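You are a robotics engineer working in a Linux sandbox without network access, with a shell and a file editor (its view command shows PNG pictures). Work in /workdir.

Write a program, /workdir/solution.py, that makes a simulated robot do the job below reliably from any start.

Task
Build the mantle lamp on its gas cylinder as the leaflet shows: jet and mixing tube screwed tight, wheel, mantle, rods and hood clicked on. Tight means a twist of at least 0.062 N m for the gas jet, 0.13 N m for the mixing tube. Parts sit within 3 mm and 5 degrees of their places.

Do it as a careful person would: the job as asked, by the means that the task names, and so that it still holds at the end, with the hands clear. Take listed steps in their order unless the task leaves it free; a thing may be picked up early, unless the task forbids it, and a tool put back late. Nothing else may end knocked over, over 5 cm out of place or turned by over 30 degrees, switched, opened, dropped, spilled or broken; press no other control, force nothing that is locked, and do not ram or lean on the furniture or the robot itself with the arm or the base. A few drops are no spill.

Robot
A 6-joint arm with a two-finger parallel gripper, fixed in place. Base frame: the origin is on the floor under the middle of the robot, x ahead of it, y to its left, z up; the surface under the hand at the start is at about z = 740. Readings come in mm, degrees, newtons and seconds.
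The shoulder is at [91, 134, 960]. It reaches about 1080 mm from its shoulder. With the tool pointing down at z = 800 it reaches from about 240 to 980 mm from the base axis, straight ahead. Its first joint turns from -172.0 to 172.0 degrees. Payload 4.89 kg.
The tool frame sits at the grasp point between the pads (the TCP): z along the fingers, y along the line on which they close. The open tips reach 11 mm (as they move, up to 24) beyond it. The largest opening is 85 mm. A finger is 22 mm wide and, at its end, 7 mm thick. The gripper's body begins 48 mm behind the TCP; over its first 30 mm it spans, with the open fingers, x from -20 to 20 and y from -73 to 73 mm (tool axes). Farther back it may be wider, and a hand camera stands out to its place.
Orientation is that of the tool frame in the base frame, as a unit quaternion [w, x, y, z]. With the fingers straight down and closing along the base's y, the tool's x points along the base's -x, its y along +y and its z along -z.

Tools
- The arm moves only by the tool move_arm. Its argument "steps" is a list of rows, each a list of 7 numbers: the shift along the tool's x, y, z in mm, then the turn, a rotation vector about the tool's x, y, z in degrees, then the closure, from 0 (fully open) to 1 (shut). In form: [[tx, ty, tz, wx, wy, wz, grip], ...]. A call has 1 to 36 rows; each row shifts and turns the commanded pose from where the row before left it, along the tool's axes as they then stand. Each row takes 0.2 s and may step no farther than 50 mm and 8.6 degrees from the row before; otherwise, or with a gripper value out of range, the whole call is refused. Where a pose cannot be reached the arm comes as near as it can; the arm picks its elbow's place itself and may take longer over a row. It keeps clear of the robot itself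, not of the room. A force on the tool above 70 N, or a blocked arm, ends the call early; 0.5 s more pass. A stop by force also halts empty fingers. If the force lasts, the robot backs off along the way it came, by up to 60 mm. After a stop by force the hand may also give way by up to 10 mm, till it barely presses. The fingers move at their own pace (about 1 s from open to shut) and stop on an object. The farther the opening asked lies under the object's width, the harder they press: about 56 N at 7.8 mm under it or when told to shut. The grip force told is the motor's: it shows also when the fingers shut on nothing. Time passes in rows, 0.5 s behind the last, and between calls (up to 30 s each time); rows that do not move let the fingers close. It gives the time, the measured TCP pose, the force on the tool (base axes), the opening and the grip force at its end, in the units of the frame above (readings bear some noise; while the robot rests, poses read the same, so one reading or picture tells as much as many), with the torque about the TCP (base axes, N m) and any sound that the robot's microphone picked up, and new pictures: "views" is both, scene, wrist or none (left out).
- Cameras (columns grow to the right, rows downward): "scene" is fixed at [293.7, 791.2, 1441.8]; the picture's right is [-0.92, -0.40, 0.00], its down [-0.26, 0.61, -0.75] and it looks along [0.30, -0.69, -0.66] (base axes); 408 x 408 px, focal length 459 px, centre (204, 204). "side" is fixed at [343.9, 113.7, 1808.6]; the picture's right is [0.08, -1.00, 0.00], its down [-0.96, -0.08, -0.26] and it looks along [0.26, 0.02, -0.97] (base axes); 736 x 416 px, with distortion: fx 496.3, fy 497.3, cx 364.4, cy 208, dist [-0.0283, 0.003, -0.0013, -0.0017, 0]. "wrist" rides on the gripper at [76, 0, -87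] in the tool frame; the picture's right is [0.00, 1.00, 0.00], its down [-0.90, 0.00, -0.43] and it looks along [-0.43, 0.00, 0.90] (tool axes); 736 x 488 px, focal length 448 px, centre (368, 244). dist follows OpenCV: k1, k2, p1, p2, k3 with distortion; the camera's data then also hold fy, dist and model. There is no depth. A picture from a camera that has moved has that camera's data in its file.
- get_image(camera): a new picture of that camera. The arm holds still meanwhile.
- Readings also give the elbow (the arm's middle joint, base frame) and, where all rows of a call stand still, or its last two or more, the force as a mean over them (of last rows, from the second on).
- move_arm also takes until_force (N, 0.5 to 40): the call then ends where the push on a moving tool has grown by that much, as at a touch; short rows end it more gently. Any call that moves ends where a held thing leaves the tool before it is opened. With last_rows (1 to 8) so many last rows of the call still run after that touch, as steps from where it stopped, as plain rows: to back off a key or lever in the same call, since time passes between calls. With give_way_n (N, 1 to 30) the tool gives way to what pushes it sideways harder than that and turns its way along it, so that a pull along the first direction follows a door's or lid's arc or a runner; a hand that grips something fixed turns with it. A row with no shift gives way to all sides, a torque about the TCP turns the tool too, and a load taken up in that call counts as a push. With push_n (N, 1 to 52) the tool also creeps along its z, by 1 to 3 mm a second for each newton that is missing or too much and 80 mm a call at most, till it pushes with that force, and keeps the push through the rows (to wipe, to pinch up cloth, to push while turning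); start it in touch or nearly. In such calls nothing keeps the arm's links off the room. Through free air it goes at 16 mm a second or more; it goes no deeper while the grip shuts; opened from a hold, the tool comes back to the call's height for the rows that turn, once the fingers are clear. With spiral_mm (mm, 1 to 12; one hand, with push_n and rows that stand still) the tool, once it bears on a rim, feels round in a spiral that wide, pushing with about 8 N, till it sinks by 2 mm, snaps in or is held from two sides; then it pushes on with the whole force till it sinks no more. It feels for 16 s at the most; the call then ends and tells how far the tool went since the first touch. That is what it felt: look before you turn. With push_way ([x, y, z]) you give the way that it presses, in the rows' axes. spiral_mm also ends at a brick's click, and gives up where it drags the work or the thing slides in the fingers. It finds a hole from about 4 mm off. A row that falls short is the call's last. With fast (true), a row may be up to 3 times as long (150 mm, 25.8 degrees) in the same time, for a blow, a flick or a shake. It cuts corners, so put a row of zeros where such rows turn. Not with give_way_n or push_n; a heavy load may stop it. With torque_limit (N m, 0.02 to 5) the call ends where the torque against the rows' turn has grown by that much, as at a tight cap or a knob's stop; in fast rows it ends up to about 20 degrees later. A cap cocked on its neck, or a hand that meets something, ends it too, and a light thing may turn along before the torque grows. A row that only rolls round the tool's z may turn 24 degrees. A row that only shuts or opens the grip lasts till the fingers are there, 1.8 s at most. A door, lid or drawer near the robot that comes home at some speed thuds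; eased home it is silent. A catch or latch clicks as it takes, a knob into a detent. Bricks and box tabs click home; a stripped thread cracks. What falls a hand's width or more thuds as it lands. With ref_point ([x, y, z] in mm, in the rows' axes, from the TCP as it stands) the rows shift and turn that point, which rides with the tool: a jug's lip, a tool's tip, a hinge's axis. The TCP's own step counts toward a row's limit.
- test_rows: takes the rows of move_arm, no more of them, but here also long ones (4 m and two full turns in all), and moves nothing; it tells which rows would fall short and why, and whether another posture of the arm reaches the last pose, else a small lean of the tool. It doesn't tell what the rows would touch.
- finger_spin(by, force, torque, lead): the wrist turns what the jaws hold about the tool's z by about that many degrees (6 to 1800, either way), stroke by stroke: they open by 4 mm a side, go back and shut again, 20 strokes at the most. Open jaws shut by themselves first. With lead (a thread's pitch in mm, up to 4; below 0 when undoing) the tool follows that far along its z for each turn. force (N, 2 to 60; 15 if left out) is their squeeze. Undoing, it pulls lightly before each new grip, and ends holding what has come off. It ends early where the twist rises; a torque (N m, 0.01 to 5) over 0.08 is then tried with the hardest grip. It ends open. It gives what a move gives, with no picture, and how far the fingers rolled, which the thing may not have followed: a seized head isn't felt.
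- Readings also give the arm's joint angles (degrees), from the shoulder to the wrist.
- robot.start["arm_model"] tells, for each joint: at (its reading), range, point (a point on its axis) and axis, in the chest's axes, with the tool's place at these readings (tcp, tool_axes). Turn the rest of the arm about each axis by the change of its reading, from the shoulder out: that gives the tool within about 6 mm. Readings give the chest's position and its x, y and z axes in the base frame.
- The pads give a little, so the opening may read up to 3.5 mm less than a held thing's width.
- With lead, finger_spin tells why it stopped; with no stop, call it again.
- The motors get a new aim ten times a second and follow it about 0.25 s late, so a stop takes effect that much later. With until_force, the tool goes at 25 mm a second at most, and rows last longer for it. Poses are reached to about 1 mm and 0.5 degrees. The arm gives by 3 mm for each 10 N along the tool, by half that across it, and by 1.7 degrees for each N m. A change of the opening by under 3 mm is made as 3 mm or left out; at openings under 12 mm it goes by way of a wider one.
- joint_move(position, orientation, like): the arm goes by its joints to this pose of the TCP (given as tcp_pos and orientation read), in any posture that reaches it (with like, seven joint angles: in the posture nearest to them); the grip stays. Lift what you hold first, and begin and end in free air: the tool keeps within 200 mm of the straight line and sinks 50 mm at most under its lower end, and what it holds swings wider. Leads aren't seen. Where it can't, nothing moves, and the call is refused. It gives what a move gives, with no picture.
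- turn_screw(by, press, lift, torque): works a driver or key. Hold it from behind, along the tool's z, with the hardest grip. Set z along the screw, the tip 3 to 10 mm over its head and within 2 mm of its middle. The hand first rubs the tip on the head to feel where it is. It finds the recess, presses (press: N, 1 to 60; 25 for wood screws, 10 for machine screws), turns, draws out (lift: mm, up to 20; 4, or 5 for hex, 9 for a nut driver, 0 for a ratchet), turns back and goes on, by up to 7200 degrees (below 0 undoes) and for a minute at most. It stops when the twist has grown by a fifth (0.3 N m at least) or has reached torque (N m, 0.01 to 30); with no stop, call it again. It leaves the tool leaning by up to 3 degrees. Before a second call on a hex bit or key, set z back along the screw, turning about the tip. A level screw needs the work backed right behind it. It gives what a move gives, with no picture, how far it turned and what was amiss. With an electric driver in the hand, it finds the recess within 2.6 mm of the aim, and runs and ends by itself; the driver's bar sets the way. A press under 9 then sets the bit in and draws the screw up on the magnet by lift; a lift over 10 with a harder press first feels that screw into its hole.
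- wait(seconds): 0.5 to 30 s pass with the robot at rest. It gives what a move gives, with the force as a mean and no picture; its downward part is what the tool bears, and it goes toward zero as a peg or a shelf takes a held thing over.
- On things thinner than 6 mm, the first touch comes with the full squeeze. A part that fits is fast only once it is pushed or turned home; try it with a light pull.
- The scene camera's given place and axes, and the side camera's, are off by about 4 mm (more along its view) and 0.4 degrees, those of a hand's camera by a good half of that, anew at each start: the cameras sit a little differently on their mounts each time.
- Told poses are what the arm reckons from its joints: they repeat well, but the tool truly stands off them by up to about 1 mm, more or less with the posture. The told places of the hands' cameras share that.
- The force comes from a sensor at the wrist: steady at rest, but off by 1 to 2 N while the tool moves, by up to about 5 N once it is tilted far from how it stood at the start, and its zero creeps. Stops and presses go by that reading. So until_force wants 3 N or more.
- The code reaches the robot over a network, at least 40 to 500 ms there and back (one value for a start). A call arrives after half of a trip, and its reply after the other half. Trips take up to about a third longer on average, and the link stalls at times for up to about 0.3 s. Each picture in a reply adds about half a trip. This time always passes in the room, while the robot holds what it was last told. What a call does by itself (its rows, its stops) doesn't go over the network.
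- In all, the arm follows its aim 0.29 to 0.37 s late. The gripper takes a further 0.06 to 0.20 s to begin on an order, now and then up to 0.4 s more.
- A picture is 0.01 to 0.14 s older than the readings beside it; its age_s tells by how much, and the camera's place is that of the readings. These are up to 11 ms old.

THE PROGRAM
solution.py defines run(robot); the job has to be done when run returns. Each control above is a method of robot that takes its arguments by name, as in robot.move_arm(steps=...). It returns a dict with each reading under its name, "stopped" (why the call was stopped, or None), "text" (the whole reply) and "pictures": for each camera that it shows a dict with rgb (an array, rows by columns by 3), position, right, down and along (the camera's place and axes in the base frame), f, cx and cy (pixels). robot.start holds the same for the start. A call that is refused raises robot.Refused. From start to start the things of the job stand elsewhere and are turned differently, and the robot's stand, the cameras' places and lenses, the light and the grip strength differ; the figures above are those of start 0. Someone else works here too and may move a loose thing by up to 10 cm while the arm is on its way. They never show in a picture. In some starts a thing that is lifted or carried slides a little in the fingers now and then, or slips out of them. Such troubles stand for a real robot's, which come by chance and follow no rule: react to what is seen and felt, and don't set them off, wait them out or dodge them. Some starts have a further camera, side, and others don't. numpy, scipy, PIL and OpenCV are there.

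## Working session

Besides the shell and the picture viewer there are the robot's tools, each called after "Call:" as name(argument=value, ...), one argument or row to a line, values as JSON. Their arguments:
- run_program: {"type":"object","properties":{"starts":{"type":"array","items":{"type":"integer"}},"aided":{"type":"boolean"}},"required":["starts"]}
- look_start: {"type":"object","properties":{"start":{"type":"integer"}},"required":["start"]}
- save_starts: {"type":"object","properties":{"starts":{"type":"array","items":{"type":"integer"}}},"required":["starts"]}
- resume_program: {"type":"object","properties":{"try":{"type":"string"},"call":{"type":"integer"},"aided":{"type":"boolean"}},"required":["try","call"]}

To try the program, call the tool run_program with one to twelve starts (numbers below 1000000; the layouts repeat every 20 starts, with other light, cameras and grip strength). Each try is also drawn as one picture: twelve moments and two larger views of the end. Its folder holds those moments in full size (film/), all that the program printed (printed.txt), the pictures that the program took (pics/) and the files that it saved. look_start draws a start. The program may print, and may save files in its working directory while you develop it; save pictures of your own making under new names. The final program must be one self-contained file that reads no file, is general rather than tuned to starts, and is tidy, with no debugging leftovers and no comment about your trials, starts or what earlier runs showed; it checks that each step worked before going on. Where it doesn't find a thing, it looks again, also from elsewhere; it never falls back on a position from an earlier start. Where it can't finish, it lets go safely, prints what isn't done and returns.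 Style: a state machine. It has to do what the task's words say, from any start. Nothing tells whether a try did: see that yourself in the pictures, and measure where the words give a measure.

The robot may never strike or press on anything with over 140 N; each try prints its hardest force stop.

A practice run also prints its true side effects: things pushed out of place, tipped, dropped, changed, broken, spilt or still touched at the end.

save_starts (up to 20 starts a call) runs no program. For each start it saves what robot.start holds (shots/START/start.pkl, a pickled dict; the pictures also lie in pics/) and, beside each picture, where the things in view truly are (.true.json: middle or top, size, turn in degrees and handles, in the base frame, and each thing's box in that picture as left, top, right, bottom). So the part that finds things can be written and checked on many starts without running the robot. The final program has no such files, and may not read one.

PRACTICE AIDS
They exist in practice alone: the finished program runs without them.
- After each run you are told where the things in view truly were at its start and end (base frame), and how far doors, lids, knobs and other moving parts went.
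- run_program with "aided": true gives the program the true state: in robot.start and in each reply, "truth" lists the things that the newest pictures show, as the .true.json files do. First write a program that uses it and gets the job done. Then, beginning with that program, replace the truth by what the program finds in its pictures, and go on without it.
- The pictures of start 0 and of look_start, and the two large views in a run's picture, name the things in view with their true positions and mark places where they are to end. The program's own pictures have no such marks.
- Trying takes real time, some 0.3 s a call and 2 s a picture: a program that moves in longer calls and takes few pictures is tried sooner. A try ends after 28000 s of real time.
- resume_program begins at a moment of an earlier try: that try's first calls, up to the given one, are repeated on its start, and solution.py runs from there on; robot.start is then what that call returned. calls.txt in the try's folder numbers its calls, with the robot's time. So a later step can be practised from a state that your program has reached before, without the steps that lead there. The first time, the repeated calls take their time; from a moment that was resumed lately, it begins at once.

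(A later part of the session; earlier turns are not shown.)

```bash
cd /workdir && ls -la . src dev && wc -l src/* && cat src/m0_head.py src/m1_geom.py
```

```text
.:
total 64
drwxr-xr-x  9 agent agent  4096 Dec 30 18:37 .
drwxr-xr-x 22 root  root   4096 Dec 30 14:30 ..
drwxr-xr-x  3 agent agent  4096 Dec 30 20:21 dev
drwxr-xr-x  2 agent agent  4096 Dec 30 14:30 pics
drwxr-xr-x 36 agent agent  4096 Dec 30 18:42 runs
drwxr-xr-x 22 agent agent  4096 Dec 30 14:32 shots
-rw-r--r--  1 agent agent 23497 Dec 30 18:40 solution.py
drwxr-xr-x  2 agent agent  4096 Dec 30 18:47 src
drwxr-xr-x  3 agent agent  4096 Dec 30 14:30 start0
-rw-r--r--  1 agent agent   255 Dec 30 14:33 tr.py
drwxr-xr-x  2 agent agent  4096 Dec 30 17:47 view

dev:
total 192
drwxr-xr-x 3 agent agent  4096 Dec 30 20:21 .
drwxr-xr-x 9 agent agent  4096 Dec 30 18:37 ..
drwxr-xr-x 2 agent agent  4096 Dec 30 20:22 cache
-rw-r--r-- 1 agent agent  7222 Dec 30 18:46 calib.pkl
-rw-r--r-- 1 agent agent  2606 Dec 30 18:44 col.py
-rw-r--r-- 1 agent agent  4094 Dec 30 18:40 collect.py
-rw-r--r-- 1 agent agent   581 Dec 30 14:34 e1.py
-rw-r--r-- 1 agent agent  1141 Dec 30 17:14 e10.py
-rw-r--r-- 1 agent agent  1885 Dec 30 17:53 e11.py
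-rw-r--r-- 1 agent agent   519 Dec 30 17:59 e12.py
-rw-r--r-- 1 agent agent   378 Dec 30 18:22 e13.py
-rw-r--r-- 1 agent agent  1269 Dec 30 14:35 e2.py
-rw-r--r-- 1 agent agent  1162 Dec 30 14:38 e3.py
-rw-r--r-- 1 agent agent  1316 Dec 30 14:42 e4.py
-rw-r--r-- 1 agent agent  1660 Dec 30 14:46 e5.py
-rw-r--r-- 1 agent agent  1103 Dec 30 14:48 e6.py
-rw-r--r-- 1 agent agent   416 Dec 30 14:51 e7.py
-rw-r--r-- 1 agent agent   546 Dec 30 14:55 e8.py
-rw-r--r-- 1 agent agent  1335 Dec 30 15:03 e9.py
-rw-r--r-- 1 agent agent  4142 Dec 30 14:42 fit0.py
-rw-r--r-- 1 agent agent   869 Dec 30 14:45 g1.py
-rw-r--r-- 1 agent agent  2458 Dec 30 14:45 g2.py
-rw-r--r-- 1 agent agent   788 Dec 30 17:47 g3.py
-rw-r--r-- 1 agent agent   762 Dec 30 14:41 grid.py
-rwxr-xr-x 1 agent agent    44 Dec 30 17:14 last.sh
-rw-r--r-- 1 agent agent  4618 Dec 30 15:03 lib0.py
-rw-r--r-- 1 agent agent   819 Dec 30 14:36 mont.py
-rw-r--r-- 1 agent agent  2512 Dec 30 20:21 off.py
-rw-r--r-- 1 agent agent   982 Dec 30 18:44 show.py
-rw-r--r-- 1 agent agent 46420 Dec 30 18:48 survey.pkl
-rw-r--r-- 1 agent agent   855 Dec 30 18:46 v1.py
-rw-r--r-- 1 agent agent  1154 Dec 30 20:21 v2.py
-rw-r--r-- 1 agent agent   471 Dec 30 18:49 v3.py
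-rw-r--r-- 1 agent agent   591 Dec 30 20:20 v4.py

src:
total 64
drwxr-xr-x 2 agent agent  4096 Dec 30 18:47 .
drwxr-xr-x 9 agent agent  4096 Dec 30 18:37 ..
-rw-r--r-- 1 agent agent   725 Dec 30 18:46 m0_head.py
-rw-r--r-- 1 agent agent  8204 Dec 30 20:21 m1_geom.py
-rw-r--r-- 1 agent agent  6954 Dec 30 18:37 m2_robot.py
-rw-r--r-- 1 agent agent  5092 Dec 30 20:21 m3_world.py
-rw-r--r-- 1 agent agent 14454 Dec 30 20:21 m4_vision.py
-rw-r--r-- 1 agent agent  7181 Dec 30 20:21 m5_locate.py
   23 src/m0_head.py
  211 src/m1_geom.py
  163 src/m2_robot.py
  107 src/m3_world.py
  268 src/m4_vision.py
  145 src/m5_locate.py
  917 total
"""Builds the mantle lamp on its gas cylinder, in the order of the leaflet.

The wrist camera finds every part by its colour and then fits the part's outline to several
pictures. A model of the hand and of the bench picks grips and paths that touch nothing else.
Parts are set on by feel, and each step is checked before the next one begins.

Lengths are in mm, angles in degrees, forces in N and torques in N m.
"""
import itertools
import math
from collections import namedtuple
from functools import cached_property

import cv2
import numpy as np
from scipy.spatial import ConvexHull
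from scipy.spatial.transform import Rotation


class Trouble(Exception):
    """A step did not go as planned; it may be tried again."""


# ---------------------------------------------------------------------------------------------
# Geometry
# ---------------------------------------------------------------------------------------------

X, Y, Z = np.eye(3)
POINTING_DOWN = np.diag([-1.0, 1.0, -1.0])


def vector(*values):
    return np.array(values, float)


def length(v):
    return float(np.linalg.norm(v))


def unit(v):
    return v / np.linalg.norm(v)


def turn(rotation_vector):
    return cv2.Rodrigues(np.radians(np.asarray(rotation_vector, float)))[0]


def turn_of(matrix):
    return Rotation.from_matrix(matrix).as_rotvec(degrees=True)


def angle(a, b):
    return math.degrees(math.atan2(length(np.cross(a, b)), float(a @ b)))


def swing(a, b):
    """The shortest rotation that takes the direction a to the direction b."""
    normal = np.cross(a, b)
    if length(normal) < 1e-9:
        normal = np.cross(a, X if abs(a[0]) < 0.9 else Y)
    return turn(unit(normal) * angle(a, b))


def heading(degrees):
    return vector(math.cos(math.radians(degrees)), math.sin(math.radians(degrees)), 0)


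def bearing(v):
    return math.degrees(math.atan2(v[1], v[0]))


def distance_to_segment(points, a, b):
    share = np.clip((points - a) @ (b - a) / max((b - a) @ (b - a), 1e-9), 0, 1)
    return np.linalg.norm(points - a - share[:, None] * (b - a), axis=1)


def distance_to_box(points, half):
    """Signed distance of points from a box around the origin."""
    beyond = np.abs(points) - half
    return np.linalg.norm(np.maximum(beyond, 0), axis=-1) + np.minimum(beyond.max(axis=-1), 0)


class Pose:
    """A place p and an orientation R."""

    def __init__(self, p=(0, 0, 0), R=None):
        self.p = np.array(p, float)
        self.R = np.eye(3) if R is None else R

    def __matmul__(self, other):
        return Pose(self.p + self.R @ other.p, self.R @ other.R)

    @property
    def axis(self):
        return self.R[:, 2]

    def inverse(self):
        return Pose(-self.p @ self.R, self.R.T)

    def shifted(self, by):
        return Pose(self.p + by, self.R)

    def turned(self, rotation, pivot):
        return Pose(pivot + rotation @ (self.p - pivot), rotation @ self.R)

    def outer(self, points):
        return points @ self.R.T + self.p

    def inner(self, points):
        return (points - self.p) @ self.R


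def straight(start, goal, step=40.0, twist=8.0):
    """Poses from after start up to goal, no farther apart than step and twist."""
    rotation = turn_of(goal.R @ start.R.T)
    count = max(1, math.ceil(max(length(goal.p - start.p) / step, length(rotation) / twist)))
    return [Pose(start.p + (goal.p - start.p) * k / count, turn(rotation * k / count) @ start.R)
            for k in range(1, count + 1)]


# ---------------------------------------------------------------------------------------------
# The things of the job. A part's origin is the middle of its lower end as it sits in the lamp.
# ---------------------------------------------------------------------------------------------

Solid = namedtuple("Solid", "corners skin")


def circle(radius, z, sides=48, phase=0.0, at=(0, 0)):
    a = np.radians(phase + np.arange(sides) * 360 / sides)
    return np.c_[at[0] + radius * np.cos(a), at[1] + radius * np.sin(a), np.full(sides, float(z))]


def lathe(*profile, sides=40, phase=0.0, frame=Pose()):
    """A convex turned body, given by (radius, height) pairs."""
    corners = np.concatenate([circle(r, z, sides, phase) for r, z in profile])
    line = np.array([(0, profile[0][1]), *profile, (0, profile[-1][1])], float)
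    spacing = 4.0 + line[:, 0].max() / 16
    skin = [circle(r, z, max(1, math.ceil(2 * math.pi * r / spacing)))
            for a, b in zip(line, line[1:])
            for r, z in np.linspace(a, b, math.ceil(length(b - a) / spacing) + 1)[1:]]
    return Solid(frame.outer(corners), frame.outer(np.concatenate(skin)))


def cuboid(xs, ys, zs, spacing=6.0, frame=Pose()):
    ticks = [np.linspace(a, b, math.ceil((b - a) / spacing) + 1) for a, b in (xs, ys, zs)]
    grid = np.array(list(itertools.product(*ticks)))
    on_face = ((grid == grid[0]) | (grid == grid[-1])).any(axis=1)
    corners = np.array(list(itertools.product(xs, ys, zs)), float)
    return Solid(frame.outer(corners), frame.outer(grid[on_face]))


class Shape:
    """Convex solids, whose common outline is seen, and marks: closed edges on upper faces."""

    def __init__(self, *solids, marks=()):
        self.solids = [solid.corners for solid in solids]
        self.marks = list(marks)
        self.skin = np.concatenate([solid.skin for solid in solids])
        self.corners = np.concatenate(self.solids)
        self.middle = (self.corners.min(axis=0) + self.corners.max(axis=0)) / 2
        self.half = self.corners.max(axis=0) - self.middle
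        self.height = 2 * self.half[2]

    @cached_property
    def faces(self):
        return [np.unique(ConvexHull(solid).equations.round(5), axis=0) for solid in self.solids]

    def hides(self, eye, points):
        """Which of the points lie behind the shape, seen from the eye (all in the shape's frame)."""
        hidden = np.zeros(len(points), bool)
        for faces in self.faces:
            outside = faces[:, :3] @ eye + faces[:, 3] + 0.35
            rate = (points - eye) @ faces[:, :3].T
            share = -outside / np.where(np.abs(rate) < 1e-9, 1e-9, rate)
            enter = np.where(rate < 0, share, 0).max(axis=1)
            leave = np.where(rate >= 0, share, 1).min(axis=1)
            hidden |= enter < leave
        return hidden


SPINDLE = Pose((0, 0, 110), turn(-90 * Y))
SOCKETS = [51 * heading(45 + 90 * k) for k in range(4)]
BULB = [(13.8 * math.cos(a), 27.9 + 15.8 * math.sin(a)) for a in np.linspace(-1.2, 1.5, 12)]
TANK = lathe((66, 0), (76, 10), (80, 25), (80, 62), (76, 76), (66, 88), (45, 97), (16, 101))
STEM = lathe((5.7, 126), (5.7, 148.8), (4.5, 150), sides=32)
FLANGE = lathe((22.2, 118), (22.2, 121.6), sides=64)
BOSS = lathe((13.5, 121.6), (13.5, 126), sides=4, phase=45)
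SHAFT = lathe((6.26, 0), (6.26, 70.1), sides=32, frame=SPINDLE)
PIN = lathe((3.5, 68), (3.5, 79.3), (2.5, 82.1), sides=32, frame=SPINDLE)

SHAPES = {
    "cylinder": Shape(TANK, STEM, FLANGE, BOSS, SHAFT, PIN),
    "valve": Shape(STEM, FLANGE, BOSS, SHAFT, PIN),
    "wheel": Shape(lathe((13, 0), (15.5, 2.5), (15.5, 19.7), (13, 22.2), sides=8, phase=22.5)),
    "dish": Shape(lathe((60.1, 0), (60.1, 13.2), sides=96),
                  marks=[circle(14.5, 7.2, 4, 45)]
                  + [circle(5.8, 14, 24, at=socket) for socket in SOCKETS]
                  + [circle(2.7, 4.3, 20, at=27 * heading(22.5 + 45 * k)) for k in range(8)]),
    "ring": Shape(lathe((15.9, 0), (15.9, 9.8)), marks=[circle(6.3, 9.8, 32)]),
    "jet": Shape(lathe((2.2, 0), (2.7, 0.6), (2.7, 8), sides=20),
                 lathe((5.77, 8), (5.77, 15.5), (3.5, 19.5), sides=6, phase=30)),
    "tube": Shape(lathe((12.85, 0), (12.85, 12.9)), lathe((8.95, 12), (8.95, 42.3), (7.9, 43.8))),
    "sleeve": Shape(lathe((12.3, 0), (12.3, 12.6)), marks=[circle(10, 12.6)]),
    "mantle": Shape(lathe((12.45, 0), (12.45, 13.2)), lathe(*BULB, sides=32)),
    "rod": Shape(lathe((2.6, 0), (3.45, 1), (3.45, 95), (2.6, 96), sides=20)),
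    "glass": Shape(lathe((42, 0), (42, 96), sides=72), marks=[circle(42, 96, 72), circle(39, 96, 72)]),
    "hood": Shape(lathe((62.2, 9.5), (40, 18.5), (12, 24), sides=96),
                  lathe((9.8, 23), (9.8, 38.5), (8.4, 40), sides=32),
                  lathe((38, 0), (38, 10))),
    "board": Shape(cuboid((-170, 170), (-380, 380), (-11, 0), 400)),
    "mat": Shape(cuboid((-167.4, 167.4), (-377.4, 377.4), (-0.2, 0), 400)),
    "rack": Shape(cuboid((-15, 15), (-78, 78), (0, 26))),
    "block": Shape(cuboid((-15, 15), (-15, 15), (0, 8))),
    "leaflet": Shape(cuboid((0, 2), (-210, 210), (0, 300), 15, Pose(R=turn(28 * Y)))),
}


class Thing:
    """A shape at a pose."""

    def __init__(self, shape, pose):
        self.shape, self.pose = shape, pose
        self.middle = pose.outer(shape.middle)
        self.radius = length(shape.half)

    @cached_property
    def skin(self):
        return self.pose.outer(self.shape.skin)


def kind_of(name):
    return name.split()[0]
```

```bash
cd /workdir && cat src/m2_robot.py src/m3_world.py
```

```text
# ---------------------------------------------------------------------------------------------
# The robot
# ---------------------------------------------------------------------------------------------

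FULL_OPENING = 85.0
PAD_HALF = 11.0
LINK_RADIUS = 62.0
ROLL_LIMIT = 168.0

Posture = namedtuple("Posture", "roll links")


def tip_reach(opening):
    """How far the finger tips stand beyond the TCP."""
    return math.sqrt(57.15 ** 2 - (opening / 2 - 5.5) ** 2) - 32.8


def span(xs, ys, zs):
    bounds = np.array([xs, ys, zs], float)
    return Pose(bounds.mean(axis=1)), np.abs(bounds[:, 1] - bounds[:, 0]) / 2


def finger_boxes(opening):
    """Boxes (pose, half size) in the tool frame around both fingers, the tips first."""
    tip, pad = tip_reach(opening), opening / 2
    layers = [(PAD_HALF, pad, pad + 7.5, tip, tip - 15),
              (PAD_HALF + 1, pad, pad + 15, tip - 15, tip - 37),
              (20, pad, pad + 24, tip - 37, tip - 46),
              (20, pad / 2, min(pad + 40, 74), tip - 46, -52)]
    return [span((-x, x), (side * inner, side * outer), (z0, z1))
            for x, inner, outer, z0, z1 in layers for side in (1, -1)]


BODY_BOXES = [
    span((-23, 23), (-76, 76), (-105, -48)),
    span((-42, 42), (-42, 42), (-200, -80)),
    span((-60, 70), (-22, 22), (-130, -82)),
    (Pose((82, 0, -103), turn(-25.4 * Y)), vector(17, 19, 19)),
]


class Kinematics:
    """The arm's build: three parallel joints in a plane, then two joints at the wrist."""

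    def __init__(self, start):
        model = start["arm_model"]
        points = np.array(model["point"], float)
        normal = np.array(model["axis"][1], float)
        tcp, along = np.array(model["tcp"], float), np.array(model["axis"][6], float)
        wrist = tcp + along * ((points[5] - tcp) @ along)

        def in_plane(v):
            return length(v - normal * (v @ normal))

        self.base = points[0] + start["chest position"]
        self.tool = length(wrist - tcp)
        self.offset = float((wrist - points[0]) @ normal)
        self.neck = length(wrist - points[5])
        self.crank = length(points[5] - points[4])
        self.upper = in_plane(points[3] - points[1])
        self.fore = in_plane(points[4] - points[3])

    def _wrist(self, p, along):
        wrist = p - self.tool * along
        out = wrist - self.base
        lean = math.degrees(math.asin(min(1.0, self.offset / length(out[:2]))))
        normal = heading(bearing(out) - lean + 90)
        return wrist, normal, unit(np.cross(along, normal))

    def posture(self, tool):
        """The last joint's angle and the links near the hand, or None where out of reach."""
        wrist, normal, neck = self._wrist(tool.p, tool.axis)
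        knuckle = wrist - self.neck * neck
        joint = knuckle - self.crank * normal
        reach = knuckle - self.offset * normal - self.base
        far = length(reach)
        roll = math.degrees(math.atan2(-tool.R[:, 0] @ np.cross(tool.axis, neck), -tool.R[:, 0] @ neck))
        if (not 260 < far < self.upper + self.fore - 25 or length(reach[:2]) < 190
                or abs(roll) > ROLL_LIMIT or abs(tool.axis @ normal) > 0.92):
            return None
        share = (far ** 2 + self.upper ** 2 - self.fore ** 2) / (2 * far)
        elbow = self.base + (share * reach + math.sqrt(self.upper ** 2 - share ** 2) * np.cross(reach, normal)) / far
        return Posture(roll, [(wrist + 50 * tool.axis, wrist), (wrist + 10 * neck, knuckle - 10 * neck),
                              (knuckle, joint - 10 * normal), (joint, elbow)])

    def glide(self, start, goal):
        """Poses from after start up to goal that turn the last joint evenly, or None."""
        ends = self.posture(start), self.posture(goal)
        if None in ends:
            return straight(start, goal) if ends[1] else None
        lean = turn_of(swing(start.axis, goal.axis))
        count = len(straight(start, goal))
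        while True:
            poses = [start]
            for share in np.arange(1, count + 1) / count:
                p = start.p + share * (goal.p - start.p)
                along = turn(lean * share) @ start.axis
                roll = ends[0].roll + share * (ends[1].roll - ends[0].roll)
                x = -turn(roll * along) @ self._wrist(p, along)[2]
                poses.append(Pose(p, np.c_[x, np.cross(along, x), along]))
            worst = max(length(turn_of(b.R @ a.R.T)) for a, b in zip(poses, poses[1:]))
            if worst <= 8.3:
                return poses[1:]
            count = math.ceil(count * worst / 8.0)


class Arm:
    """Moves the tool to poses in the base frame and keeps the newest readings."""

    def __init__(self, robot):
        self.robot = robot
        self.kinematics = Kinematics(robot.start)
        self.sounds = []
        self.note(robot.start)
        self.aim = self.pose
        self.closure = float(np.clip(1 - self.opening / FULL_OPENING, 0, 1))

    def note(self, reply):
        w, x, y, z = reply["orientation"]
        self.reply = reply
        self.pose = Pose(reply["tcp_pos"], Rotation.from_quat([x, y, z, w]).as_matrix())
        self.force = np.array(reply["wrist_force"], float)
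        self.moment = np.array(reply["moment"], float)
        self.opening = float(reply["gripper_width"])
        if reply.get("heard"):
            self.sounds.append(str(reply["heard"]))

    def follow(self, poses, opening=None, views="none", **options):
        """Runs through the poses, a row each. Tells whether it got to the last of them."""
        if opening is not None:
            self.closure = float(np.clip(1 - opening / FULL_OPENING, 0, 1))
        rows = []
        for pose in poses:
            step = self.aim.inverse() @ pose
            rows.append([*step.p.tolist(), *turn_of(step.R).tolist(), self.closure])
            self.aim = pose
        for first in range(0, len(rows), 36):
            last = first + 36 >= len(rows)
            self.note(self.robot.move_arm(steps=rows[first:first + 36], views=views if last else "none", **options))
            if self.reply["stopped"] or "out of reach" in self.reply["text"]:
                self.aim = self.pose
                return False
        return True

    def move(self, goal, step=40.0, **options):
        return self.follow(straight(self.aim, goal, step), **options)

    def shift(self, by, step=40.0, **options):
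        return self.move(self.aim.shifted(by), step, **options)

    def settle(self, goal, within=0.35):
        """In free air: corrects the pose until it reads as the goal."""
        for _ in range(3):
            miss, twist = goal.p - self.pose.p, turn_of(goal.R @ self.pose.R.T)
            if length(miss) < within and length(twist) < within:
                break
            self.move(Pose(self.aim.p + 0.85 * miss, turn(0.85 * twist) @ self.aim.R))
        self.aim = Pose(self.aim.p, self.pose.R)

    def grip(self, opening):
        self.follow([self.aim], opening)


# ---------------------------------------------------------------------------------------------
# The bench as the robot knows it
# ---------------------------------------------------------------------------------------------

BOARD = SHAPES["board"]


class Bench:
    """Where things stand, and how near the hand and the arm come to them."""

    def __init__(self, kinematics):
        self.kinematics = kinematics
        self.things = {}
        self.board = None

    @property
    def lamp(self):
        return self.things["cylinder"].pose

    def board_distance(self, points):
        return distance_to_box(self.board.inner(points) - BOARD.middle, BOARD.half)

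    def edge_distance(self, point):
        """How far a point lies inside the board's edge, seen from above."""
        return -float(distance_to_box(self.board.inner(point)[:2], BOARD.half[:2]))

    def ground(self, point):
        return self.board.p[2] - (0 if self.edge_distance(point) > 0 else BOARD.height)

    def put(self, name, pose):
        self.things[name] = Thing(SHAPES[kind_of(name)], pose)

    def put_roughly(self, name, point):
        """Enters a thing whose turn is not known as an upright drum around it."""
        radius, height = LOOKS[name].bulk
        self.things[name] = Thing(Shape(lathe((radius, 0), (radius, height))), Pose((*point[:2], self.board.p[2])))

    def screens(self, name):
        """What may hide a part of the thing."""
        others = [thing for other, thing in self.things.items() if other not in (name, "glass")]
        return others + [Thing(BOARD, self.board.shifted(-Z))]

    def cloud(self, without=()):
        clouds = [thing.skin for name, thing in self.things.items() if name not in without]
        return np.concatenate(clouds or [np.zeros((1, 3))])

    def ground_gap(self, tool, opening):
        """The least distance of the hand from the board and the table."""
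        if not self.board:
            return math.inf
        boxes = finger_boxes(opening) + BODY_BOXES
        signs = np.array(list(itertools.product((-1, 1), repeat=3)))
        points = [pose.outer(signs * half) for pose, half in boxes]
        edges = np.array([s for s in itertools.product(np.linspace(-1, 1, 13), repeat=3) if sum(map(abs, s)) - min(map(abs, s)) == 2])
        points += [pose.outer(edges * half) for pose, half in boxes[:2]]
        points = tool.outer(np.concatenate(points))
        table = self.board.p[2] - BOARD.height
        return min(self.board_distance(points).min(), points[:, 2].min() - table)

    def gap(self, tool, opening, cloud, load=None):
        """The least distance of the hand, its load and the arm from the cloud; below 0 if out of reach."""
        posture = self.kinematics.posture(tool)
        if posture is None:
            return -math.inf
        boxes = finger_boxes(opening) + BODY_BOXES
        if load:
            boxes.append((load.pose @ Pose(load.shape.middle), load.shape.half))
        near = tool.inner(cloud)
        near = near[(np.abs(near + 50 * Z) < (150, 150, 190)).all(axis=1)]
        gaps = [distance_to_box(pose.inner(near), half).min() for pose, half in boxes if len(near)]
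        for a, b in posture.links:
            high = cloud[cloud[:, 2] > min(a[2], b[2]) - 2 * LINK_RADIUS]
            if len(high):
                gaps.append(distance_to_segment(high, a, b).min() - LINK_RADIUS)
        return min(gaps, default=math.inf)

    def route(self, start, goal, opening, load=None):
        """Poses that lead from start to goal clear of everything, by the lowest way; or None."""
        cloud = self.cloud()
        floor = self.lamp.p[2] if self.things else min(start.p[2], goal.p[2])
        end_gaps = [self.gap(pose, opening, cloud, load) for pose in (start, goal)]

        def is_clear(a, poses, margin):
            fine = [pose for a, b in zip([a] + poses, poses) for pose in straight(a, b, 22)]
            return all(self.gap(pose, opening, cloud, load) >= margin for pose in fine)

        for height in floor + np.arange(60, 440, 40):
            above = [pose.shifted(Z * max(0, height - pose.p[2])) for pose in (start, goal)]
            across = self.kinematics.glide(*above)
            if across is None or not is_clear(above[0], across, 18):
                continue
            if min(self.ground_gap(pose, opening) for pose in across) < 20:
                continue
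            rise, sink = straight(start, above[0]), straight(above[1], goal)
            if is_clear(above[1], sink, min(6, end_gaps[1] - 1)):
                rise = rise + rise[-1:] if above[0].p[2] > start.p[2] else []
                sink = across[-1:] + sink if above[1].p[2] > goal.p[2] else []
                return rise + across + sink
        return None

    def is_in_sight(self, eye, name, point):
        """Whether nothing else stands between the eye and a thing at that point."""
        room = min(length(SHAPES[kind_of(name)].half[:2]), 14) + 3
        near_end = point + unit(eye - point) * 2 * room
        return distance_to_segment(self.cloud(without=(name,)), near_end, eye).min() > room
```

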